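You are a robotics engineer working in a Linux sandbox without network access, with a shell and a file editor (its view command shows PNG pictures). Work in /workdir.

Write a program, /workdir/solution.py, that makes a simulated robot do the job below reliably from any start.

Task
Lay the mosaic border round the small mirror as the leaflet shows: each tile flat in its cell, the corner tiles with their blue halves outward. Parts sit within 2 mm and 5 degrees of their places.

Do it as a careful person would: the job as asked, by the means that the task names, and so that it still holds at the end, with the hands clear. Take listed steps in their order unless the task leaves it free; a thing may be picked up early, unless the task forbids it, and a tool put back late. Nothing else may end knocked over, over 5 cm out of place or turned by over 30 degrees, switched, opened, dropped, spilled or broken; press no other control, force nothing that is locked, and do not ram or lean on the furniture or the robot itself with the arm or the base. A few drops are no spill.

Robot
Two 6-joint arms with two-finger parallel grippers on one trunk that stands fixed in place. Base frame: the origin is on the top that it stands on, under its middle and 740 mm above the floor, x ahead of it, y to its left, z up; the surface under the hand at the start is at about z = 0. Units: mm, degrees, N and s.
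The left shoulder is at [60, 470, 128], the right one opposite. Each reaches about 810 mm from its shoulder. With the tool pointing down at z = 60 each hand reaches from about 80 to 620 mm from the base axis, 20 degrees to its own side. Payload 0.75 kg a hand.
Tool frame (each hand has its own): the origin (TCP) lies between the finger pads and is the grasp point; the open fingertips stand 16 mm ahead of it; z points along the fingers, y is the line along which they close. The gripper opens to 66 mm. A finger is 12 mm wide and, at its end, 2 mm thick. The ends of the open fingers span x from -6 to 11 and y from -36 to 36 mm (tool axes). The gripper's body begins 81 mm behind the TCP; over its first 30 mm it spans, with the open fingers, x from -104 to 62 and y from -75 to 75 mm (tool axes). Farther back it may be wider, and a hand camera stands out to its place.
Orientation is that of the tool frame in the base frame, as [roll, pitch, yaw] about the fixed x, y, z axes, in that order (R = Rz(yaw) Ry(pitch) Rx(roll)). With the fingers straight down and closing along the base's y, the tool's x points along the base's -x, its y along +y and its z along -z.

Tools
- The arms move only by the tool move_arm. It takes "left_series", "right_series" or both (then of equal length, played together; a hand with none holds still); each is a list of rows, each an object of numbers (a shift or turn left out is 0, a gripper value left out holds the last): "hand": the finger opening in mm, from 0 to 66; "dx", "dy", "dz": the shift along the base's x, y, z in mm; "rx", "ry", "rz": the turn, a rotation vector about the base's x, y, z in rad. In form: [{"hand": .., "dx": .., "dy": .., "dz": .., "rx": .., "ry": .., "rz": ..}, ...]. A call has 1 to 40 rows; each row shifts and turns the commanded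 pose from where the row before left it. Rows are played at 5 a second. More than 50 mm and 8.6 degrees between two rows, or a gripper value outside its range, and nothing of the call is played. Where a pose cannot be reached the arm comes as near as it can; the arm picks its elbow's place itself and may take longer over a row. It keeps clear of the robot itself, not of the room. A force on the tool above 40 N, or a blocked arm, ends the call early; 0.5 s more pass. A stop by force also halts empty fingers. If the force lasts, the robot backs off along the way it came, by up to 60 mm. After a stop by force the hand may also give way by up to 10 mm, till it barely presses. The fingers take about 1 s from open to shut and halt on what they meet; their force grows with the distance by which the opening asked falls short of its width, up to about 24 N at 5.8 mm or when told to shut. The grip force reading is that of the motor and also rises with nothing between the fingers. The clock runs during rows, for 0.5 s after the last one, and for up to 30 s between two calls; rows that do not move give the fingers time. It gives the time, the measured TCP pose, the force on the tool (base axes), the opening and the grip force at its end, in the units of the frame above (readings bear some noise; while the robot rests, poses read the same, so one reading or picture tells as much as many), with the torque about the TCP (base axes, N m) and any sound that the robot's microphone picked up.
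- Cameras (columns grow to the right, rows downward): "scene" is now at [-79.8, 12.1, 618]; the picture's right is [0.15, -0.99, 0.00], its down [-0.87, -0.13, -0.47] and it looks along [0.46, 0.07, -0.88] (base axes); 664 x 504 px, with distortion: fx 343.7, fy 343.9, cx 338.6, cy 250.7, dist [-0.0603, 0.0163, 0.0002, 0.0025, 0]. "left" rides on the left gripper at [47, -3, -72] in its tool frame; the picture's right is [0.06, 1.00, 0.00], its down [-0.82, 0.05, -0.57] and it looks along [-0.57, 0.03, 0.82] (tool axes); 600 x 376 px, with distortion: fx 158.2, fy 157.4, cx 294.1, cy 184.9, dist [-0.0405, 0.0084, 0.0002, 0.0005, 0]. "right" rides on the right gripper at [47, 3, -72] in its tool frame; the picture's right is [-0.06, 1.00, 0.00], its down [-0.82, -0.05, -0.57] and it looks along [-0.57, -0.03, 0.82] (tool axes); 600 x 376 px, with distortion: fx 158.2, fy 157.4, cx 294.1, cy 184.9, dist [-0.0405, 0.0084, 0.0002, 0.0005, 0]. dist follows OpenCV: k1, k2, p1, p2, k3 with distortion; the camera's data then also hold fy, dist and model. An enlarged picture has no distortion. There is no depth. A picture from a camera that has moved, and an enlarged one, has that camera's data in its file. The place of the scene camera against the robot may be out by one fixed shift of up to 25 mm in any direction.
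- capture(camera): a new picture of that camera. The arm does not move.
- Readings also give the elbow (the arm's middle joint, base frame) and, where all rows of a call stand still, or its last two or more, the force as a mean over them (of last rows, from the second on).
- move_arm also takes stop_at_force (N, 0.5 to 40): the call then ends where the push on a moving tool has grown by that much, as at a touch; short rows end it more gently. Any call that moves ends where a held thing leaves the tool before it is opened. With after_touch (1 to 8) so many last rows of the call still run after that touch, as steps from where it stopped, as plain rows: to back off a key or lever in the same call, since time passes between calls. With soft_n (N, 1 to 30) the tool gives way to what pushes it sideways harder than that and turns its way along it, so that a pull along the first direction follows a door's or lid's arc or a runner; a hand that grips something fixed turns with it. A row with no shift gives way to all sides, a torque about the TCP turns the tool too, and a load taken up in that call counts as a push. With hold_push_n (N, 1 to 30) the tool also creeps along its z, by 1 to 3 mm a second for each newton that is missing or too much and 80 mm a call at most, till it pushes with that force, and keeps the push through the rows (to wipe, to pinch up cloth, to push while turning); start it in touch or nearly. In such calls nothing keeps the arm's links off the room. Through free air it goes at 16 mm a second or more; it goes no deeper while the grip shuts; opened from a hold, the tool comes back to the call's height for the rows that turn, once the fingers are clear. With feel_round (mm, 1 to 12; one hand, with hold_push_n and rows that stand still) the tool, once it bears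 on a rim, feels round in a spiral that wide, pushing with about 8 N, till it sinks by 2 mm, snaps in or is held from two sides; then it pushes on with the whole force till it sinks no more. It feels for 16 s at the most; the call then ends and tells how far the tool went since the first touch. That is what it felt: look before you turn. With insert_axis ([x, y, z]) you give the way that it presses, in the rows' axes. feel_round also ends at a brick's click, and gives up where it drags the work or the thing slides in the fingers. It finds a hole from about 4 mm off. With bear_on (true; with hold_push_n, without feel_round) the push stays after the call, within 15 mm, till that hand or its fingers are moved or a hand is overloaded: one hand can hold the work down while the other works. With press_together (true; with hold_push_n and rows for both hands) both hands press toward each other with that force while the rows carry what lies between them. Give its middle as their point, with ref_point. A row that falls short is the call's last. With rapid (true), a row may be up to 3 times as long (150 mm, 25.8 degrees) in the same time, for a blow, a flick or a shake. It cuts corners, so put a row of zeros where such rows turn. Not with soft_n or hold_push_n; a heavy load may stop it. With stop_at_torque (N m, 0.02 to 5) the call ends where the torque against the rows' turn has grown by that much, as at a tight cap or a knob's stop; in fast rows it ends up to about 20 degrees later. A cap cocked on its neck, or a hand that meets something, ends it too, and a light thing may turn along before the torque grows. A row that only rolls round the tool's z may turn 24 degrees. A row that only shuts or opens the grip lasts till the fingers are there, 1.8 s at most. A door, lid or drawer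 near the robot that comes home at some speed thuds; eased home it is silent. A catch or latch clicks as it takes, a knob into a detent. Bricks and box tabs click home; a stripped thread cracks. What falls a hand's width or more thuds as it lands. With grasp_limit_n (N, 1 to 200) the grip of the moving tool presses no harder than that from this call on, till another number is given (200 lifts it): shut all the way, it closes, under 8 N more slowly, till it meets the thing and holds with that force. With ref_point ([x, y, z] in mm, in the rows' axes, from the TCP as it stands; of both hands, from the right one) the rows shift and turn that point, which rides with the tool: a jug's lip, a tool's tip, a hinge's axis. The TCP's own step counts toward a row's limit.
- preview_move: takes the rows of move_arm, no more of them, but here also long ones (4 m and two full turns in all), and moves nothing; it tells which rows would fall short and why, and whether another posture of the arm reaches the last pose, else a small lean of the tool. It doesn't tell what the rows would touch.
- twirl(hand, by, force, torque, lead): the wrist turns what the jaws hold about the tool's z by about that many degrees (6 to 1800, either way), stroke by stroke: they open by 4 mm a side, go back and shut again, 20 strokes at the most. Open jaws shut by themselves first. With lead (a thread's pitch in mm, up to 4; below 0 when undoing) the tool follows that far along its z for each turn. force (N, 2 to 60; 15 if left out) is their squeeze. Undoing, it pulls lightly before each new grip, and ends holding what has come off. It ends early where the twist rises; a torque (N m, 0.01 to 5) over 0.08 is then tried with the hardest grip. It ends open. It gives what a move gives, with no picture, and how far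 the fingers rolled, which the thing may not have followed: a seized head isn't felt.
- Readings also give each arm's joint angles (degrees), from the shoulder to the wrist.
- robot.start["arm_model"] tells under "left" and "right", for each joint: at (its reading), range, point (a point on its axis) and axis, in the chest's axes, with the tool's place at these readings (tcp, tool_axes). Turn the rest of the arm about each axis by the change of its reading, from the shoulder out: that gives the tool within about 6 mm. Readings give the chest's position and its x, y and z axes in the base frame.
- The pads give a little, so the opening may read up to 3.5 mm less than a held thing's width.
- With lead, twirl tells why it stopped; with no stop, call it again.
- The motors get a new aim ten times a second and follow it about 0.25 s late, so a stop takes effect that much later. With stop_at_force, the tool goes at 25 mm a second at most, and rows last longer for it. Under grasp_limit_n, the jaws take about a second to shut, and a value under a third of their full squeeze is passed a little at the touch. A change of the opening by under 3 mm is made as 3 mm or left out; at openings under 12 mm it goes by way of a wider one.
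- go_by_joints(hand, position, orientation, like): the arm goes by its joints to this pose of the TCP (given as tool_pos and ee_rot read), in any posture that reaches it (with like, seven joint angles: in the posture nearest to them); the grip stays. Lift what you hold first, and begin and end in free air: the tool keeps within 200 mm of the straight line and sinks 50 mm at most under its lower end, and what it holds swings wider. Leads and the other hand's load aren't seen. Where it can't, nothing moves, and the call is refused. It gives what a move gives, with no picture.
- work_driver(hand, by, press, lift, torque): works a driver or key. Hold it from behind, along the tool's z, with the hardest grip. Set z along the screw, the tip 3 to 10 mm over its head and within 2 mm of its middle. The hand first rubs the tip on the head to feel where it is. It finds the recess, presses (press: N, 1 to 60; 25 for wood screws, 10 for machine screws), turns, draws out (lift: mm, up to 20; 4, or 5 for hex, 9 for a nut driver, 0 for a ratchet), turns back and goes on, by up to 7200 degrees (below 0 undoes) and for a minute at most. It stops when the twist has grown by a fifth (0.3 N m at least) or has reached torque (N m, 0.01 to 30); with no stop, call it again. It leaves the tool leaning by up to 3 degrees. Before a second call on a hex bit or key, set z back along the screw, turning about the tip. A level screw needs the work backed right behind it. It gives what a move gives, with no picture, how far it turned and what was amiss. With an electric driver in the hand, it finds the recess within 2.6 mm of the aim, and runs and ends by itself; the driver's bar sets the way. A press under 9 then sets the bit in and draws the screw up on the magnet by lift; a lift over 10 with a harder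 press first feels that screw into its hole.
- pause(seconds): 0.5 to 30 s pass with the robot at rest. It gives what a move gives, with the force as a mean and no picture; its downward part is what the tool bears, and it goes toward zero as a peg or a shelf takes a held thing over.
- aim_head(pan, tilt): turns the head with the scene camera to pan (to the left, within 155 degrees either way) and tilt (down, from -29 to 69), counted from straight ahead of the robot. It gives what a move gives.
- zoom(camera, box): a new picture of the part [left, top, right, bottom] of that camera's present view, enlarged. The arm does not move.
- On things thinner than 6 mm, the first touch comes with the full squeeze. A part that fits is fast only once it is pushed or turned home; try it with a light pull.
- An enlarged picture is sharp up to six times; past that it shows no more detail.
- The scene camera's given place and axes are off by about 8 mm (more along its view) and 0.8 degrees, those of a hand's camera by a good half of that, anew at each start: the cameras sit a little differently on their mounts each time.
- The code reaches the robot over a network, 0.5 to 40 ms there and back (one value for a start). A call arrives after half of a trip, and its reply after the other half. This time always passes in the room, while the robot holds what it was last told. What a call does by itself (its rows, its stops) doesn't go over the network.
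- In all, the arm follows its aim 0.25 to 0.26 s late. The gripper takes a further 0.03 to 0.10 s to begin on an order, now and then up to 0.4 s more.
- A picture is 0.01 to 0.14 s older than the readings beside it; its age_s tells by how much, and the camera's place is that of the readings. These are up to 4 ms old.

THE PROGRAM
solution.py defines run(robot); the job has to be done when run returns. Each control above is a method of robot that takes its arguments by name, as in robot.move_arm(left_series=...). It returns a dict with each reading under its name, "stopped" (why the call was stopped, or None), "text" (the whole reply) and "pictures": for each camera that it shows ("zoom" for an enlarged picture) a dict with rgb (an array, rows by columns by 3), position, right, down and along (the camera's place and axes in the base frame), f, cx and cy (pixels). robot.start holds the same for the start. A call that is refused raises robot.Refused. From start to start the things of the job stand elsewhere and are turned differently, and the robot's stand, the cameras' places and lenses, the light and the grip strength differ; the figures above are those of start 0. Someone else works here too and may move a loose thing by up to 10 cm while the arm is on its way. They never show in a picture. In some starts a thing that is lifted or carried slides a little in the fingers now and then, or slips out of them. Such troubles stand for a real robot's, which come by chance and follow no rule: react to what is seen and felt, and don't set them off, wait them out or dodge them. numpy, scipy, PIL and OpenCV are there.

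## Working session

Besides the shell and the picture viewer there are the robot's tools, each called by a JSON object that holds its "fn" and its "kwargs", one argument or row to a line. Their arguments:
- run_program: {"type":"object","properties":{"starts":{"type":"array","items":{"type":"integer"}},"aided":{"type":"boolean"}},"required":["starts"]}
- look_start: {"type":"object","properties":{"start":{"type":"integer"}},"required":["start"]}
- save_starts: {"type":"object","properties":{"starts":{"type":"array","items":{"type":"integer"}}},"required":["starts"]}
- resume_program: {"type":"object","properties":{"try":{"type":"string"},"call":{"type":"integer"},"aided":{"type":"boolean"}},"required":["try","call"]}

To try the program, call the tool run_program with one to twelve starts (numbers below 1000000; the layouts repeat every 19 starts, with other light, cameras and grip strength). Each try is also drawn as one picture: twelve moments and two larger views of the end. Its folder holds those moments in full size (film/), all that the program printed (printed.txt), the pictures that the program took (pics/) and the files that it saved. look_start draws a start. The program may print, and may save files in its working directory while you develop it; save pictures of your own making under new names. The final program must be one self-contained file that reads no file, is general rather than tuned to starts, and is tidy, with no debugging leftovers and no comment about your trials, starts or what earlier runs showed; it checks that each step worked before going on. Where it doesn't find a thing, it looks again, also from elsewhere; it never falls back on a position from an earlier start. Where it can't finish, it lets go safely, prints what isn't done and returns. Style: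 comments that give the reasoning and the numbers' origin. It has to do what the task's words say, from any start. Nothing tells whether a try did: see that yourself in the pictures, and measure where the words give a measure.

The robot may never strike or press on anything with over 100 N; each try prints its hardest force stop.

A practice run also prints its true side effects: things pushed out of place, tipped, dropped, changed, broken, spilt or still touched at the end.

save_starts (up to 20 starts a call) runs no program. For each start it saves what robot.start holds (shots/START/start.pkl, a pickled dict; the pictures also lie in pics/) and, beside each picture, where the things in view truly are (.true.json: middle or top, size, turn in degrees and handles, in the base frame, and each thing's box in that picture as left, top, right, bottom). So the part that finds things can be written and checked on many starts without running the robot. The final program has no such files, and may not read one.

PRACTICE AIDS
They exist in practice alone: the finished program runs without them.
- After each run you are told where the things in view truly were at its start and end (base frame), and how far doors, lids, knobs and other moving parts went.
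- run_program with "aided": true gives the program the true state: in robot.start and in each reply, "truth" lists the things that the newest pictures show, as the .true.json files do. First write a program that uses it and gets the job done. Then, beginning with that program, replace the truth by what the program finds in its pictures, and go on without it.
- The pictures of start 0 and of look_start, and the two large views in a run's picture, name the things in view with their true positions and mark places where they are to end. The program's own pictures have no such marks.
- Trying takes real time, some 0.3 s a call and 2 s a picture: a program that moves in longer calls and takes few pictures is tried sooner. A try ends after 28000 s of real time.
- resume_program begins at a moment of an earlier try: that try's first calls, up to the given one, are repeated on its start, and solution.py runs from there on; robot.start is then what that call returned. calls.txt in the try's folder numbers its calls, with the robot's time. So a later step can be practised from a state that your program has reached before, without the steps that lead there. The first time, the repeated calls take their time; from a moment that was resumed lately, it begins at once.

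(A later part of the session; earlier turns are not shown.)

```bash
cd /workdir && cat src/a_geo.py src/b_arm.py
```

```text
"""Lay the mosaic border round the small mirror, in the leaflet's pattern and order.

A cell leaves its tile 0.75 mm of play, while the arms' readings are off by millimetres and degrees. So the work is
guided by enlarged pictures from the hand cameras:

1. Pictures of the fingertips, and of the board from many sides, tell each arm's joint errors and its camera's place.
2. A survey lists the loose tiles. Each is looked at again from near by before it is taken, as it may have been moved.
   One that leans, or that can't be laid from any grasp that reaches it, is set down flat and taken anew.
3. Over the cell, one picture shows both the held tile and the cell's ribs. The wrist corrects till they match, and
   the shoulder lowers the tile.
4. Two more pictures tell whether the tile is seated; if it isn't, it is laid again. At the end all are looked over.

Lengths are in mm and angles in degrees, but rotation vectors are in radians. A pose or frame is a 4 x 4 matrix.
The hand's sizes are from the robot's description. Sizes and colours of tiles, board and mat are measured in
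enlarged pictures.
"""
from itertools import cycle, product

import cv2
import numpy as np
from scipy.ndimage import gaussian_filter1d
from scipy.optimize import least_squares
from scipy.spatial.transform import Rotation

X, Y, Z = np.eye(3)


class Trouble(Exception):
    """A step has failed in a way that the caller may try again."""


# ---------------------------------------------------------------------------------------------------------- Geometry


def rot(vector):
    """Rotation matrix of a rotation vector in radians."""
    return cv2.Rodrigues(np.asarray(vector, float))[0]


def rotvec(matrix):
    return Rotation.from_matrix(matrix[:3, :3]).as_rotvec()


def pose(place=(0, 0, 0), turn=np.eye(3)):
    frame = np.eye(4)
    frame[:3, :3], frame[:3, 3] = turn, place
    return frame


def flat(x, y, z, yaw=0.0):
    """A level frame, turned by yaw degrees."""
    return pose((x, y, z), rot(Z * np.radians(yaw)))


def quarter(count):
    return flat(0, 0, 0, 90 * count)


def nudge(step):
    """The frame of a small shift (mm) and turn (rad)."""
    return pose(step[:3], rot(step[3:6]))


def raised(frame, z):
    """The same frame, lifted to z if it is lower."""
    return pose(Z * max(z - frame[2, 3], 0)) @ frame


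def inv(frame):
    return pose(-frame[:3, :3].T @ frame[:3, 3], frame[:3, :3].T)


def apply(frame, points):
    return np.asarray(points, float) @ frame[:3, :3].T + frame[:3, 3]


def gap(a, b):
    """Shift and turn that lead from frame a to frame b, in a's axes."""
    between = inv(a) @ b
    return np.r_[between[:3, 3], rotvec(between)]


def offset(a, b):
    """Shift and turn that lead from frame a to frame b, in the axes in which both are given."""
    return np.r_[b[:3, 3] - a[:3, 3], rotvec(b[:3, :3] @ a[:3, :3].T)]


def unit(vectors):
    return vectors / np.maximum(np.linalg.norm(vectors, axis=-1, keepdims=True), 1e-9)


def meeting(rays):
    """The point nearest to some rays, each given by two points."""
    across = [np.cross(np.eye(3), unit(end - start)) for start, end in rays]
    sides = [matrix @ ray[0] for matrix, ray in zip(across, rays)]
    return np.linalg.lstsq(np.vstack(across), np.concatenate(sides), rcond=None)[0]


def yaw_of(frame):
    return np.degrees(np.arctan2(frame[1, 0] - frame[0, 1], frame[0, 0] + frame[1, 1]))


def tilt_of(frame):
    return np.degrees(np.arccos(np.clip(abs(frame[2, 2]), 0, 1)))


def wrap(angle, period=360.0):
    return (angle + period / 2) % period - period / 2


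# -------------------------------------------------------------------------------------------------------------- Arms

# The tool pointing straight down, fingers closing along y, hand camera on the -x side.
DOWN = pose(turn=np.diag([-1.0, 1.0, -1.0]))
# The outline of the gripper's body where it begins, and the corner of a fingertip that the camera sees (tool frame).
BODY = np.array([(x, side * y, -81) for side in (-1, 1)
                 for x, y in ((-104, 0), (-104, 40), (-50, 65), (0, 70), (62, 50), (62, 0))])
TIP = np.array([8.0, 0.0, 16.0])


def as_row(step):
    return dict(zip(("dx", "dy", "dz", "rx", "ry", "rz"), step.tolist()))


class Arm:
    """One arm, steered in joint angles (degrees) so that each joint's friction can be allowed for."""

    JOINTS = [0, 1, 3, 4, 5, 6]  # the third of the seven readings is a joint that this arm lacks

    def __init__(self, robot, name):
        self.robot, self.name = robot, name
        self.side = 1 if name == "left" else -1
        model, chest = robot.start["arm_model"][name], np.array(robot.start["chest position"])
        self.at = np.array(model["at"])[self.JOINTS]
        self.points = np.array(model["point"])[self.JOINTS] + chest
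        self.axes = unit(np.array(model["axis"])[self.JOINTS])
        self.home = pose(model["tcp"] + chest, Rotation.from_matrix(np.array(model["tool_axes"]).T).as_matrix())
        self.shoulder = self.points[1]
        self.arm_length = np.linalg.norm(np.diff(self.points[[1, 2, 4]], axis=0), axis=1).sum()
        self.hand_length = np.linalg.norm(self.home[:3, 3] - self.points[4])
        self.aim, self.lost = None, True  # the commanded pose, and whether it is known only roughly
        self.read(robot.start)
        picture = robot.start["pictures"][name]
        axes = Rotation.from_matrix(np.array([picture["right"], picture["down"], picture["along"]]).T).as_matrix()
        self.given_mount = self.mount = inv(self.pose) @ pose(picture["position"], axes)
        self.errors = np.zeros(8)              # see bent
        self.balance = np.ones(3, np.float32)  # the camera's colour gains

    def chain(self, q):
        """Tool pose for these angles, with the joints' axes and a point on each."""
        frame, axes, points = np.eye(4), np.empty((6, 3)), np.empty((6, 3))
        for i, angle in enumerate(np.radians(q - self.at)):
            axes[i], points[i] = frame[:3, :3] @ self.axes[i], apply(frame, self.points[i])
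            turn = rot(self.axes[i] * angle)
            frame = frame @ pose(self.points[i] - turn @ self.points[i], turn)
        return frame @ self.home, axes, points

    def fk(self, q):
        return self.chain(q)[0]

    def bent(self, q):
        """How far the joints truly stand from their readings: a fixed part, and a sag of shoulder and elbow.

        The sag goes with the links' levers, counted from their values over the middle of the mat (0.8 and 0.9).
        """
        upper, fore = np.radians([q[1], q[1] + q[2]])
        sag = [0, (np.sin(upper) + np.sin(fore)) / 2 - 0.8, np.sin(fore) - 0.9, 0, 0, 0]
        return self.errors[:6] + sag * self.errors[[6, 6, 7, 7, 7, 7]]

    def tool(self, q):
        """The true pose of the tool at these readings."""
        return self.fk(q + self.bent(q))

    def jacobian(self, q):
        """Tool pose, and its motion (mm, rad; base axes) for one degree of each joint."""
        frame, axes, points = self.chain(q)
        return frame, np.radians(np.vstack([np.cross(axes, frame[:3, 3] - points).T, axes.T]))

    def ik(self, goal, q=None):
        """Angles at which the motors read this tool pose, near q or else with the elbow up; None if out of reach."""
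        out = goal[:3, 3] - self.hand_length * goal[:3, 2] - self.shoulder
        if np.linalg.norm(out) > self.arm_length - 3:
            return None
        fresh = q is None
        if fresh:
            swing = np.degrees(np.arctan2(-self.side * out[1], out[0]))
            q = np.array([swing, 10, 90, 0, 80, swing + self.side * yaw_of(goal @ DOWN)])
        for _ in range(25):
            frame, jac = self.jacobian(q)
            step = np.linalg.solve(jac, offset(frame, goal))
            q = q + step * min(1.0, 20 / max(abs(step).max(), 1e-9))
            if abs(step).max() < 0.02:
                return np.r_[q[:5], wrap(q[5])] if fresh else q
        return None

    def solve(self, goal, near=None):
        """Readings at which the tool truly has this pose."""
        q = self.ik(goal, near)
        return None if q is None else q - self.bent(q - self.bent(q))

    def room(self, q):
        """By about how many degrees these readings stay within what the arm may safely do; 4 mm count as one."""
        if q is None:
            return -99.0
        frame, _, points = self.chain(q + self.bent(q))
        body, shoulder = apply(frame, BODY), apply(inv(frame), self.shoulder)
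        # The wall beside the table is some 70 mm outside the shoulder, where the elbow would meet it.
        wall = 45 - self.side * (points[2, 1] - self.shoulder[1])
        # The robot's own body, roughly as preview_move tells it: the trunk, and the shoulder in a cone round the hand.
        trunk = np.linalg.norm(body[:, :2], axis=1).min() - 50
        own = 0.4 * (np.hypot(*shoulder[:2]) - 140 + 0.25 * max(shoulder[2], -200))
        # The leaflet stands behind the mat, 490 mm out or more, and leans back by 34 degrees.
        leaflet = (490 + 0.68 * body[:, 2] - body[:, 0]).min()
        tiles = body[:, 2].min() - 42  # laid tiles reach up to 33 mm
        # The wrist stays 6 degrees inside its ranges, and elbow and wrist well off straight, where they get unsteady.
        return min(120 - q[4], 169 - abs(q[5]), 60 - abs(q[3]), q[2] - 26, q[4] - 20,
                   min(wall, trunk, own, leaflet, tiles) / 4)

    def can_pass(self, frames):
        """Whether the robot itself finds the way through these poses clear: near its body, room is only a guide."""
        stations = [self.solve(frame) for frame in frames]
        if min(map(self.room, stations)) < -3:
            return False
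        path = [self.aim] + [self.fk(q) for q in self.line(self.q, stations[0])[:-1:3] + stations]
        rows = [as_row(offset(a, b)) for a, b in zip(path, path[1:])]
        return "fall short" not in self.robot.preview_move(**{self.name + "_series": rows})["text"]

    def read(self, reply):
        name = self.name
        self.pose = pose(reply[name + "_tool_pos"],
                         Rotation.from_euler("xyz", reply[name + "_ee_rot"], degrees=True).as_matrix())
        # The joints are read to 0.1 degree, which is 0.8 mm at the tool; the pose tells them more finely.
        rough = np.array(reply[name + "_joint angles"], float)[self.JOINTS]
        fine = self.ik(self.pose, rough)
        self.q = rough if fine is None else fine
        self.opening, self.push = reply[name + "_opening"], reply[name + "_ft_force"][2]

    def here(self):
        return self.tool(self.q)

    def look(self, box):
        return View(self.robot.zoom(camera=self.name, box=box)["pictures"]["zoom"], self)

    def band(self, q):
        """Middle and half width of each joint's dead band: its reading less its aim, as it is swept to and fro.

        The shoulder's grows with the reach, as its load does.
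        """
        reach = np.linalg.norm((self.chain(q)[2][4] - self.shoulder)[:2])
        return (np.array([0, 0.003 * reach, 0.35, 0, 0.03, 0]),
                np.array([0.15, 0.25 + 0.002 * reach, 0.3, 0.05, 0.08, 0.1]))

    def anchor(self, q):
        """Go to these angles by an absolute move in free air, after which the commanded pose is known."""
        goal = self.fk(q)
        self.read(self.robot.go_by_joints(
            hand=self.name, position=goal[:3, 3].tolist(), like=np.insert(q, 2, 0).tolist(),
            orientation=Rotation.from_matrix(goal[:3, :3]).as_euler("xyz", degrees=True).tolist()))
        self.aim, self.lost = goal, False

    def follow(self, path, grip=None, touch=False):
        """Play a list of joint angles, leading each joint by its dead band on the side that it moves to.

        With touch the move may end on something, and the lead is then taken off so that it doesn't press.
        """
        aims, before, way = [], self.q, np.zeros(6)
        for q in path:
            # The arm is over a row late. Where the shoulder or the elbow turns back, it needs time to arrive first.
            if (way * (q - before) < -0.02)[1:3].any():
                aims += [aims[-1]] * 2
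            way = np.where(abs(q - before) > 0.02, np.sign(q - before), way)
            middle, half = self.band(q)
            aims.append(q - middle + way * half)
            before = q
        if len(path) == 1:
            # A very short step sticks and then jumps; a shake of the shoulder's aim within its band loosens it.
            aims.insert(0, aims[0] - np.eye(6)[1] * 0.5 * (way[1] or 1))
        if touch:
            aims += [aims[-1], aims[-1], aims[-1] - np.eye(6)[1] * half[1]]
        rows = []
        for aim in map(self.fk, aims):
            step = offset(self.aim, aim)
            parts = int(max(np.linalg.norm(step[:3]) / 49.5, np.linalg.norm(step[3:]) / 0.149)) + 1  # a row's limits
            rows += [as_row(step / parts) for _ in range(parts)]
            self.aim = aim
        if grip is not None:
            rows[0]["hand"] = float(grip)
        q0 = self.q
        for first in range(0, len(rows), 40):
            reply = self.robot.move_arm(**{self.name + "_series": rows[first:first + 40]})
            self.read(reply)
            self.robot.mark(hand=self.name, goal=q, q=self.q, q0=q0, free=not touch, rows=len(rows)) #dbg
            if reply["stopped"]:
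                break
        if reply["stopped"] or abs(self.q - q).max() > 8 or np.linalg.norm(gap(self.pose, self.fk(q))[:3]) > 30:
            # Either way the robot has made the measured pose the commanded one.
            self.aim, self.lost = self.fk(self.q - self.band(self.q)[0] / 2), True
            raise Trouble(reply["stopped"] or "the arm fell short")
        if not touch:
            # The commanded pose drifts. Most of a single miss is chance, so only a share is allowed for.
            self.aim = self.fk(aims[-1] + 0.4 * np.clip(self.q - q, -1, 1))
        # Friction alone reads as up to 6 N upward. Much more, with the hand low and not rising, is a real push.
        if self.push > 15 and self.pose[2, 3] < 75 and self.pose[2, 3] < self.fk(q0)[2, 3] + 5:
            raise Trouble("something is under the hand")

    def grip(self, opening):
        """Open or shut the fingers while the arm stands still."""
        self.read(self.robot.move_arm(**{self.name + "_series": [{"hand": float(opening)}]}))

    def line(self, start, goal):
        """Joint angles along a straight line of the tool, at most 40 mm and 8 degrees apart."""
        a, b, change = self.fk(start)[:3, 3], self.fk(goal)[:3, 3], goal - start
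        swing = abs(change[5] - change[0]) + abs(change[3]) + abs(change[[1, 2, 4]].sum())
        count = int(max(np.linalg.norm(b - a) / 40, swing / 8)) + 1
        path = []
        for share in np.arange(1, count) / count:
            seed = start + share * change
            q = self.ik(pose(a + share * (b - a), self.fk(seed)[:3, :3]), seed)
            path.append(q if self.room(q) > -1 else seed)
        return path + [goal]

    def lifted(self, q, z):
        """Angles that put the tool over the same place, at z or higher. At full reach the shoulder alone lifts."""
        up = self.solve(raised(self.tool(q), z), q)
        return up if self.room(up) > -3 else self.lowered(min(self.tool(q)[2, 3] - z, 0), q)

    def go(self, stations, grip=None):
        """Go in straight lines through a list of joint angles, slowing down before the last."""
        path, goal = [self.q], stations[-1]
        for station in stations:
            path += self.line(path[-1], station)
        path = [q for before, q in zip(path, path[1:]) if abs(q - before).max() > 0.05] or [goal]
        last = ([self.q] + path)[-2]
        self.follow(path[:-1] + [goal + (last - goal) * 0.3, goal], grip)

    def rise(self, z):
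        self.go([self.lifted(self.q, z)])

    def travel(self, frame, height=None, grip=None):
        """Take the tool to a pose: straight, or with the TCP at least at that height on the way across."""
        goal = self.solve(frame, None if height else self.q)
        if self.room(goal) < -3:
            raise Trouble("a place is out of reach")
        self.go([self.lifted(self.q, height), self.lifted(goal, height), goal] if height else [goal], grip)

    def miss(self, frame):
        """How far (mm) the tool is from a pose; a turn counts by what it moves a point 40 mm out."""
        return np.linalg.norm(gap(self.here(), frame) * [1, 1, 1, 40, 40, 40])

    def settle(self, frame, within):
        """Go straight to a pose, and correct by the readings till the tool is within so many mm of it."""
        self.travel(frame)
        for _ in range(4):
            if self.miss(frame) < within:
                return
            self.follow([self.solve(frame, self.q)])

    def step(self, q, point, joints, axes, change):
        """Angles that shift a point of the tool or turn it along the given axes (0 to 5), by the given joints alone."""
        frame, jac = self.jacobian(q + self.bent(q))
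        jac[:3] += np.cross(jac[3:], point - frame[:3, 3], axis=0)
        q = q.copy()
        q[joints] += np.linalg.solve(jac[np.ix_(axes, joints)], np.asarray(change)[axes])
        return q

    def lowered(self, depth, q=None):
        """Angles that lower the tool by the shoulder alone: with the other joints at rest it strays least."""
        q = self.q if q is None else q
        return self.step(q, self.tool(q)[:3, 3], [1], [2], Z * -depth)
```

```bash
cd /workdir && cat src/c_view.py src/d_tile.py
```

```text
# ---------------------------------------------------------------------------------------------------------- Pictures


class View:
    """An enlarged hand-camera picture: a plain pinhole, white-balanced, with the arm's state at that time."""

    def __init__(self, picture, arm):
        self.rgb = np.asarray(picture["rgb"], np.float32) * arm.balance
        self.f, self.middle = picture["f"], np.array([picture["cx"], picture["cy"]])
        self.size = np.array(self.rgb.shape[1::-1])
        self.arm, self.q, self.opening = arm, arm.q, arm.opening
        self.camera = arm.tool(arm.q) @ arm.mount

    def pixels(self, points):
        """Pixels of points that are given in the camera's frame."""
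        return self.f * points[..., :2] / np.maximum(points[..., 2:], 1e-3) + self.middle

    def sample(self, pixels):
        where = pixels.reshape(-1, pixels.shape[-2], 2).astype(np.float32)
        values = cv2.remap(self.rgb, where, None, cv2.INTER_LINEAR, borderMode=cv2.BORDER_REPLICATE)
        return values.reshape(pixels.shape[:-1] + (3,))

    def shows(self, points, fingers=True):
        """Which points (camera frame) lie in the picture, and not in the two quadrants that the fingers fill."""
        pixels = self.pixels(points)
        good = ((pixels > 3) & (pixels < self.size - 4)).all(-1) & (points[..., 2] > 20)
        if fingers:
            eye, ray = self.arm.mount[:3, 3], points @ self.arm.mount[:3, :3].T
            level = eye + ray * (TIP[2] - eye[2]) / np.maximum(ray[..., 2:], 1e-3)
            good &= (level[..., 0] > TIP[0] + 1) | (abs(level[..., 1]) < self.opening / 2 - 1)
        return good

    def from_above(self, low, high, z, step):
        """The picture laid onto the level plane at z: colours, where they are valid, and their x, y, z."""
        x, y = np.meshgrid(np.arange(low[0], high[0], step), np.arange(low[1], high[1], step))
        places = np.dstack([x, y, np.full_like(x, z)])
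        points = apply(inv(self.camera), places)
        return self.sample(self.pixels(points)), self.shows(points), places

    def across(self, frame, points, along, outward, offsets, spread):
        """Colour profiles across model edges (offsets in mm), each a mean over a short piece of the edge."""
        sideways = np.array([-spread, 0, spread])[:, None, None] * along[:, None, None]
        places = points[:, None, None] + sideways + offsets[:, None] * outward[:, None, None]
        return self.sample(self.pixels(apply(frame, places))).mean(1)


def peak(response, offsets):
    """Place and height of each row's highest value, between samples by a parabola."""
    rows, best = np.arange(len(response)), response.argmax(1)
    inner = np.clip(best, 1, response.shape[1] - 2)
    a, b, c = (response[rows, inner + k] for k in (-1, 0, 1))
    part = np.clip(0.5 * (a - c) / np.minimum(a - 2 * b + c, -1e-9), -1, 1)
    return offsets[inner] + part * (offsets[1] - offsets[0]), np.where(best == inner, b, 0)


def first_peak(response, least):
    """Each row's response up to its first peak that is higher than least, and zero from there on."""
    passed = np.maximum.accumulate((response[:, :-1] > least) & (np.diff(response) < 0), axis=1)
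    return response * ~np.pad(passed[:, :-1], ((0, 0), (2, 0)))


def hidden(eye, points, boxes, spare=2.5):
    """Which points are hidden from the eye by one of the tiles whose poses are given, but for the last few mm."""
    blocked = np.zeros(len(points), bool)
    for box in boxes:
        start = apply(inv(box), eye)
        ray = apply(inv(box), points) - start
        ray[abs(ray) < 1e-6] = 1e-6
        a, b = (TILE + 0.5 - start) / ray, (-TILE - 0.5 - start) / ray
        enter, leave = np.minimum(a, b).max(1), np.maximum(a, b).min(1)
        blocked |= (enter < leave) & (enter < 1 - spare / np.linalg.norm(ray, axis=1))
    return blocked


def fit_edges(frame, measure, reaches, expected, doubt):
    """Fit a thing's pose in the camera's frame to edges found ever nearer to the model's.

    measure(frame, reach) gives rows of: model point, edge direction, found point (in the thing's frame), error.
    A found point and the edge's direction span a plane with the camera; the model point should lie in it.
    doubt holds the standard errors (mm, degrees) of the expected pose.
    Returns the pose, its covariance, and the misfits (mm) of the last edges found.
    """
    firmness = 1 / (np.array(doubt) * np.radians([57.3] * 3 + [1] * 3)) ** 2
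    for reach in reaches:
        rows = measure(frame, reach)
        points, error = rows[:, :3], rows[:, 9]
        planes = unit(np.cross(apply(frame, rows[:, 6:9]), rows[:, 3:6] @ frame[:3, :3].T))
        for turn in range(1, 7):
            misfit, normal = (apply(frame, points) * planes).sum(1), planes @ frame[:3, :3]
            pull = np.c_[normal, np.cross(points, normal)]
            # Points far off count ever less, down to a scale of 2.5 errors, so that false edges drop out.
            weight = 1 / (error * (1 + (misfit / np.maximum(2.5 * error, 0.7 * reach / turn ** 1.5)) ** 2)) ** 2
            spread = np.linalg.inv(pull.T @ (pull * weight[:, None]) + np.diag(firmness))
            frame = frame @ nudge(spread @ (firmness * gap(frame, expected) - pull.T @ (weight * misfit)))
    return frame, spread, (apply(frame, points) * planes).sum(1)


# ------------------------------------------------------------------------------------------------------------- Tiles

TILE = np.array([14.0, 14.0, 5.5])  # half sizes; the face looks along +z, and a blue half lies towards +x +y
CORNERS = TILE * np.array(list(product((-1, 1), repeat=3)))
BEVEL = 0.8  # the radius of a plain tile's edges
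FACE = np.array([(x, y, TILE[2]) for x in np.arange(-10.5, 11, 3) for y in np.arange(-10.5, 11, 3)])
OVER = pose(turn=rot(np.pi * unit(X + Y)))  # turns a tile over


def colour_masks(rgb):
    """Teal, blue, yellow and colourless pixels, by the logarithms of red and blue against green.

    These ratios don't change with shade. The limits lie between the tiles' colours, the grey mat and the wood,
    which has u near -0.6 w. Yellow that glare has paled is told from wood by its brightness.
    """
    red, green, blue = np.log(np.moveaxis(rgb, -1, 0) + 4)
    u, w, lit = red - green, blue - green, rgb.max(-1) > 38
    return {"teal": lit & (u < -0.2) & (w < 0.08) & (w > -0.4),
            "blue": lit & (w > 0.2) & (u < 0.15),
            "yellow": lit & (w < -0.42) & (u < -0.4 * w) | (rgb[..., 1] > 170) & (w < -0.17) & (u < -0.28 * w),
            "white": (abs(u - 0.02) < 0.14) & (w > -0.3) & (w <= 0.2)}


def blobs(view, low, high, z, step, known=(), margin=1.5, white=(80, 0.7)):
    """Outlines of the patches of tile colour and tile size, seen on the plane at z.

    The tiles known (kind, pose), grown by a margin, are left out wherever the picture has their colour.
    white gives the least blue that counts as white: as a level (the mat is 60), and as a share of the green.
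    None asks for tiles' backs instead.
    """
    rgb, valid, places = view.from_above(low, high, z, step)
    rgb = cv2.GaussianBlur(rgb, (0, 0), 0.7)
    masks = colour_masks(rgb)
    if white:
        # White must stand out from the ground, which is what is left when all things narrower than 48 mm are gone.
        wide = np.ones((int(48 / step) | 1,) * 2, np.uint8)
        ground = cv2.morphologyEx(cv2.GaussianBlur(rgb[..., 2], (0, 0), 2 / step), cv2.MORPH_OPEN, wide)
        masks["white"] &= rgb[..., 2] > np.maximum(1.35 * ground + 8, np.maximum(white[0], white[1] * rgb[..., 1]))
    else:
        # A grey back is no brighter than the wood or the mirror, but it is even, and has an edge all round.
        edges = cv2.morphologyEx(np.log(rgb + 20), cv2.MORPH_GRADIENT, np.ones((3, 3), np.uint8)).max(-1) > 0.09
        masks["white"] &= (rgb[..., 2] > 70) & (cv2.dilate(np.uint8(edges), np.ones((2, 2), np.uint8)) == 0)
    eye = view.camera[:3, 3]
    for kind, frame in known:
        rays = apply(frame, CORNERS + margin * np.sign(CORNERS) * (1, 1, 0)) - eye
        shadow = np.int32(np.rint((eye[:2] + rays[:, :2] * (z - eye[2]) / rays[:, 2:] - low) / step))
        covered = cv2.fillConvexPoly(np.zeros(valid.shape, np.uint8), cv2.convexHull(shadow), 1)
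        for colour in {"white", "blue" if kind == "corner" else kind}:
            masks[colour] &= covered == 0
    small = np.ones((max(int(2.4 / step), 2) | 1,) * 2, np.uint8)
    edge = cv2.dilate((~valid).astype(np.uint8), np.ones((3, 3), np.uint8), borderValue=1) > 0
    found = []
    for kind in ("teal", "yellow", "blue"):
        # White goes with blue, as on a corner tile. On the others, glare may turn a part of the face bright white.
        mask = masks[kind] | masks["white"] & (kind == "blue" or rgb[..., 1] > 185)
        mask = cv2.morphologyEx((mask & valid).astype(np.uint8), cv2.MORPH_CLOSE, np.ones((3, 3), np.uint8))
        count, labels, stats, _ = cv2.connectedComponentsWithStats(cv2.morphologyEx(mask, cv2.MORPH_OPEN, small))
        for label in range(1, count):
            # A face has 784 mm2; a tile may be partly in shade, or show two of its sides too.
            if not 250 < stats[label, 4] * step ** 2 < 1900:
                continue
            part = labels == label
            outline = cv2.convexHull(places[part][:, :2].astype(np.float32))[:, 0]
            if (not edge[part].any() and max(cv2.minAreaRect(outline)[1]) < 54
                    and (kind == "blue" or masks[kind][part].mean() > 0.1)):
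                found.append(outline.astype(float))
    return found


def poses_for(view, outline, z, starts, free, shape=CORNERS):
    """Move tile poses till their shadows from the camera on the plane at z match an outline.

    Outlines are compared by their extent in 24 directions. free scales the six ways in which a pose may move.
    """
    eye, angles = view.camera[:3, 3], np.arange(24) * np.pi / 12
    ways = np.c_[np.cos(angles), np.sin(angles)]
    wanted = ((outline - eye[:2]) @ ways.T).max(0)
    turns, places = np.array([s[:3, :3] for s in starts]), np.array([s[:3, 3] for s in starts])
    for _ in range(12):
        arms = np.einsum("nij,kj->nki", turns, shape - 0.3 * np.sign(shape))
        corners = arms + places[:, None] - eye
        scale = (z - eye[2]) / corners[..., 2]
        extent = scale[..., None] * (corners[..., :2] @ ways.T)
        pick = np.arange(len(starts))[:, None], extent.argmax(1)
        misfit = wanted - extent.max(1)
        pull = np.dstack([scale[pick][..., None] * ways, -extent.max(1) / corners[pick][..., 2]])
        pull = np.dstack([pull, np.cross(arms[pick], pull) / 14]) * free
        step = np.linalg.solve(pull.transpose(0, 2, 1) @ pull + 0.05 * np.eye(6),
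                               np.einsum("nkj,nk->nj", pull, misfit)[..., None])[..., 0] * free
        places = places + step[:, :3]
        turns = Rotation.from_rotvec(np.clip(step[:, 3:] / 14, -0.3, 0.3)).as_matrix() @ turns
    errors = np.sqrt((misfit ** 2).mean(1))
    return [(errors[n], pose(places[n], turns[n])) for n in errors.argsort()]


def same_way(kind, frame, before):
    """A plain tile looks the same after a quarter turn: take the turn that is nearest to the pose before."""
    turns = [frame @ quarter(count) for count in range(1 if kind == "corner" else 4)]
    return max(turns, key=lambda turned: turned[:3, 0] @ before[:3, 0])


def same_box(frame, before):
    """Of the eight poses that give a tile the same outline, the one that is nearest to the pose before."""
    return same_way(None, frame if frame[:3, 2] @ before[:3, 2] >= 0 else frame @ OVER, before)


def tile_edges(eye, kind):
    """Points on the edges of a tile that an eye (tile frame) sees: place, direction, outward, weight."""
    # A corner tile has sharp edges, which look 0.1 mm farther in than rounded ones.
    (radius, inset), rows = (0.0, 0.1) if kind == "corner" else (BEVEL, 0.0), []
    facing = (abs(eye) - TILE) / np.linalg.norm(eye)
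    for axis, j, k in ((0, 1, 2), (1, 0, 2), (2, 0, 1)):
        along, steps = np.eye(3)[axis], np.arange(-10.5, 11, 3) if axis < 2 else np.array([-1.7, 1.7])
        for sign_j, sign_k in product((-1, 1), repeat=2):
            # A face counts as seen if it looks 0.8 mm wide or more.
            seen = [s * eye[a] > 0 and 2 * TILE[b] * facing[a] > 0.8 for a, b, s in ((j, k, sign_j), (k, j, sign_k))]
            if any(seen):
                slant = sign_j * np.eye(3)[j] + sign_k * np.eye(3)[k]
                core = slant * (TILE - radius - inset)
                outward = unit(np.cross(core - eye, along))
                outward *= np.sign(outward @ slant + 1e-9)
                place = core + radius * (unit(slant) if all(seen) else outward)
                # The upper face's edges are the clearest, but a rounded edge between two faces seen is blurred.
                weight = 0.35 if all(seen) and radius else 1.0 if axis < 2 and sign_k * eye[2] > 0 else 0.5
                rows += [np.r_[place + s * along, along, outward, weight] for s in steps]
    if kind == "corner" and facing[2] > 0.2 and eye[2] > 0:
        rows += [np.r_[s, -s, TILE[2], unit(X - Y), unit(X + Y), 1.0] for s in np.arange(-10, 11, 4)]
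    return np.array(rows)


def steps_found(view, frame, edges, reach, top):
    """Where the colour changes across each edge (mm outward), and how much for its brightness.

    A neighbour's edge is only 3 mm off and may be the stronger one. So a wide search from a tile's upper face
    (top tells which edges bound it) ends at the first clear change.
    """
    pixel = np.linalg.norm(apply(frame, edges[:, :3]), axis=1).mean() / view.f
    step = max(0.4 * pixel, reach / 25)
    offsets = np.arange(-int(reach / step) - 6, int(reach / step) + 7) * step
    colours = view.across(frame, edges[:, :3], edges[:, 3:6], edges[:, 6:9], offsets, 1.0)
    change = np.linalg.norm(gaussian_filter1d(colours, 2, axis=1, order=1), axis=2)[:, 5:-5] * 5
    change /= np.linalg.norm(colours, axis=2).mean(1, keepdims=True) + 60
    if reach > 1:
        first = first_peak(change, np.maximum(0.12, 0.2 * change.max(1, keepdims=True)))
        change = np.where(np.reshape(top, (-1, 1)), first, change)
    place, height = peak(change * (1 - 0.3 * (offsets[5:-5] / reach) ** 2), offsets[5:-5])
    return place, height, pixel


def fit_tile(view, frame, kind, reaches, doubt, expected=None, others=(), sunk=False):
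    """Refine a tile's pose (base frame) on its edges, less those hidden by others or, if it is sunk, by its cell.

    Also gives how well the picture bears the edges out (0 to 1), and a score that grows with their number too.
    """
    eye, support = view.camera[:3, 3], []

    def measure(seen, reach):
        world = view.camera @ seen
        own = inv(seen)[:3, 3]
        edges = tile_edges(own, kind)
        edges = edges[edges[:, 2] > (-3 if sunk else -np.inf)]
        edges = edges[view.shows(apply(seen, edges[:, :3]), False) & ~hidden(eye, apply(world, edges[:, :3]), others)]
        if len(edges) < 8:
            support[:] = [0.0, 0.0]
            return np.zeros((0, 10))
        place, height, pixel = steps_found(view, seen, edges, reach, edges[:, 2] * np.sign(own[2]) > 4)
        # An edge counts in full from a change of a tenth in colour, and if it is within half a pixel of its place.
        good = np.clip(height / 0.1, 0, 1) * np.exp(-0.5 * (place / (0.15 + 0.4 * pixel)) ** 2)
        support[:] = [np.average(good, weights=edges[:, 9]), ((good - 0.3) * np.maximum(edges[:, 9], 0.5)).sum()]
        error = np.hypot(0.05, 0.25 * pixel) / edges[:, 9] * np.maximum(1, 0.12 / (height + 1e-6))
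        return np.c_[edges[:, :6], edges[:, :3] + place[:, None] * edges[:, 6:9], error][height > 0.02]

    back = inv(view.camera)
    seen = fit_edges(back @ frame, measure, reaches, back @ (frame if expected is None else expected), doubt)[0]
    measure(seen, reaches[-1])
    return view.camera @ seen, *support


def colours_at(view, frame, spots):
    return view.sample(view.pixels(apply(inv(view.camera) @ frame, spots))[None])[0]


def read_face(view, frame, expected=None):
    """The kind of a tile by the colours of its face, its pose with the blue half set right, and how sure.

    Glare turns any colour white, so a little colour speaks against a white tile, and the kind expected has a lead.
    """
    masks = colour_masks(colours_at(view, frame, FACE))
    options = [(masks[kind].mean(), kind, frame) for kind in ("teal", "yellow", "blue")]
    options.append((masks["white"].mean() - 1.5 * max(share for share, _, _ in options), "white", frame))
    for count in range(4):
        side = FACE @ quarter(count)[:3, :3] @ (X + Y)
        halves = (masks["blue"][side > 2].mean() + masks["white"][side < -2].mean()) / 2
        options.append((halves - (masks["teal"] | masks["yellow"]).mean(), "corner", frame @ quarter(count)))
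    sure, kind, frame = max(options, key=lambda option: option[0] + 0.2 * (option[1] == expected))
    return kind, frame, sure


def read_fallen(view, frame, expected):
    """As read_face, for a tile that may stand on edge or lie face down. Its sides have its colour, its back is grey."""
    eye = apply(inv(frame), view.camera[:3, 3])
    slant = (abs(eye) - TILE) / np.linalg.norm(eye)
    axis, colour = slant[:2].argmax(), "white" if expected == "corner" else expected
    spots = np.insert(FACE[:, :2] * (1, 0.3), axis, TILE[axis] * np.sign(eye[axis]), axis=1)
    side = colour_masks(colours_at(view, frame, spots))[colour].mean()
    # A large face tells nothing when it is seen edge-on. Nor does a white one that is turned away from the light.
    if slant[2] < 0.15 or expected == "white" and tilt_of(frame) > 12:
        return expected, frame, side
    shown = frame if eye[2] > 0 else frame @ OVER
    kind, turned, sure = read_face(view, shown, expected)
    # In green, a back has 75 to 145 and a white face about 160. Coloured sides settle it, or the pose as given.
    rgb, limit = colours_at(view, shown, FACE), 130 if colour == "white" and eye[2] > 0 else 170
    grey = colour_masks(rgb)["white"].mean() * (np.median(rgb[:, 1]) < limit)
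    if grey > 0.5 and (side > 0.1 or eye[2] < 0) and (kind != expected or kind == "white"):
        return expected, shown @ OVER, grey
    return kind, turned, sure


def nearer(view, frame, rise):
    """A pose moved along the line of sight till it is higher by so much."""
    ray = view.camera[:3, 3] - frame[:3, 3]
    return pose(ray * rise / ray[2]) @ frame


def see_tile(view, outline, before, expected, afloat, fallen):
    """The tile behind an outline, lying flat if its edges bear that out and else any way.

    before is its pose as known so far, and afloat tells how far a pose is over the ground.
    Returns a score, how well its edges are borne out, how sure its kind is, the kind and the pose.
    """
    z, read, sliding = before[2, 3] + 2, read_fallen if fallen else read_face, np.array([1, 1, 1, 0, 0, 1])
    centre = np.r_[(outline.max(0) + outline.min(0)) / 2, z]
    level = [flat(*centre, yaw) for yaw in (0, 30, 60)]
    leaning = [pose(centre, rot(np.radians(tilt) * flat(0, 0, 0, way)[:3, 0]) @ start[:3, :3])
               for tilt in (25, 65) for way in range(0, 360, 60) for start in level]
    rests = [poses_for(view, outline, z, level, sliding)[0][1]]
    if fallen:
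        # Of a tile that stands on edge, the upper side may be all that stands out from the mat.
        standing = [flat(*centre, yaw) @ pose(turn=rot(X * np.pi / 2)) for yaw in range(0, 180, 30)]
        rests += [poses_for(view, outline, z, standing, sliding, shape)[0][1]
                  for shape in (CORNERS, CORNERS[CORNERS[:, 1] > 0])]
    # Each guess comes with how far it may move in height (mm) and in tilt (degrees).
    guesses = [(frame, 8, 0.7) for frame in rests] + [(nearer(view, frame, -afloat(frame)), 0.5, 0.7) for frame in rests]
    for _, frame in poses_for(view, outline, z, leaning, np.ones(6)):
        if len(guesses) < 2 * len(rests) + 6 and all(abs(frame[:3, 2] @ other[:3, 2]) < 0.99 for other, _, _ in guesses):
            guesses.append((frame, 8, 15))
    results = []
    for frame, depth, slack in guesses:
        kind, frame, _ = read(view, same_box(frame, before), expected)
        upward = np.arange(3) == abs(frame[2, :3]).argmax()
        doubt = np.r_[np.where(upward, depth, 5), np.where(upward, 15, slack)]
        frame, borne, score = fit_tile(view, frame, kind, (2.5, 1.5, 0.8), doubt)
        kind, frame, sure = read(view, same_box(frame, before), expected)
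        # The mat's edge, the board and other tiles are 10 mm high or more: a tile that leans on one leans far.
        odd = 0 if slack < 1 else 2 if tilt_of(frame) > 14 else 7
        # A dark side is lost against the mat; the pose that then fits best would be sunk in the mat or afloat.
        odd += 2 * max(abs(afloat(frame) + 1) - 3.5, 0)
        results.append((score + 10 * sure - odd, borne, sure, kind, frame))
    return max(results, key=lambda result: result[0])


def find_tile(view, frame, kind, known=(), afloat=lambda frame: 0, fallen=False):
    """The tile that lies within 22 mm of a pose, as see_tile gives it; None if there is none.

    A white half in shade is as dark as the mat, and the sheen on mat or table is as pale as a white half.
    So other limits for white are tried till the fit is a good one.
    """
    place, found, tried = frame[:3, 3], [], []
    for white in ((80, 0.7), (100, 0.85), (60, 0.85), (125, 0.85), (80, 0.85), (160, 0.85)) + (None,) * fallen:
        for outline in blobs(view, place[:2] - 55, place[:2] + 55, place[2] + 2, 0.4, known, white=white):
            span = np.r_[outline.min(0), outline.max(0)]
            if abs(outline.mean(0) - place[:2]).max() < 30 and all(abs(span - other).max() > 1 for other in tried):
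                tried.append(span)
                found.append(see_tile(view, outline, frame, kind, afloat, fallen))
        found = [fit for fit in found if fit[1] > 0.55 and fit[2] > 0.5 and abs(fit[4][:3, 3] - place).max() < 22]
        # An empty cell can pass for a back, but that tile would lie 7 mm deep in the board.
        found = [fit for fit in found if not fallen or afloat(fit[4]) > -5]
        if any(fit[1] > 0.85 for fit in found):
            break
    return max(found, key=lambda fit: fit[0], default=None)
```

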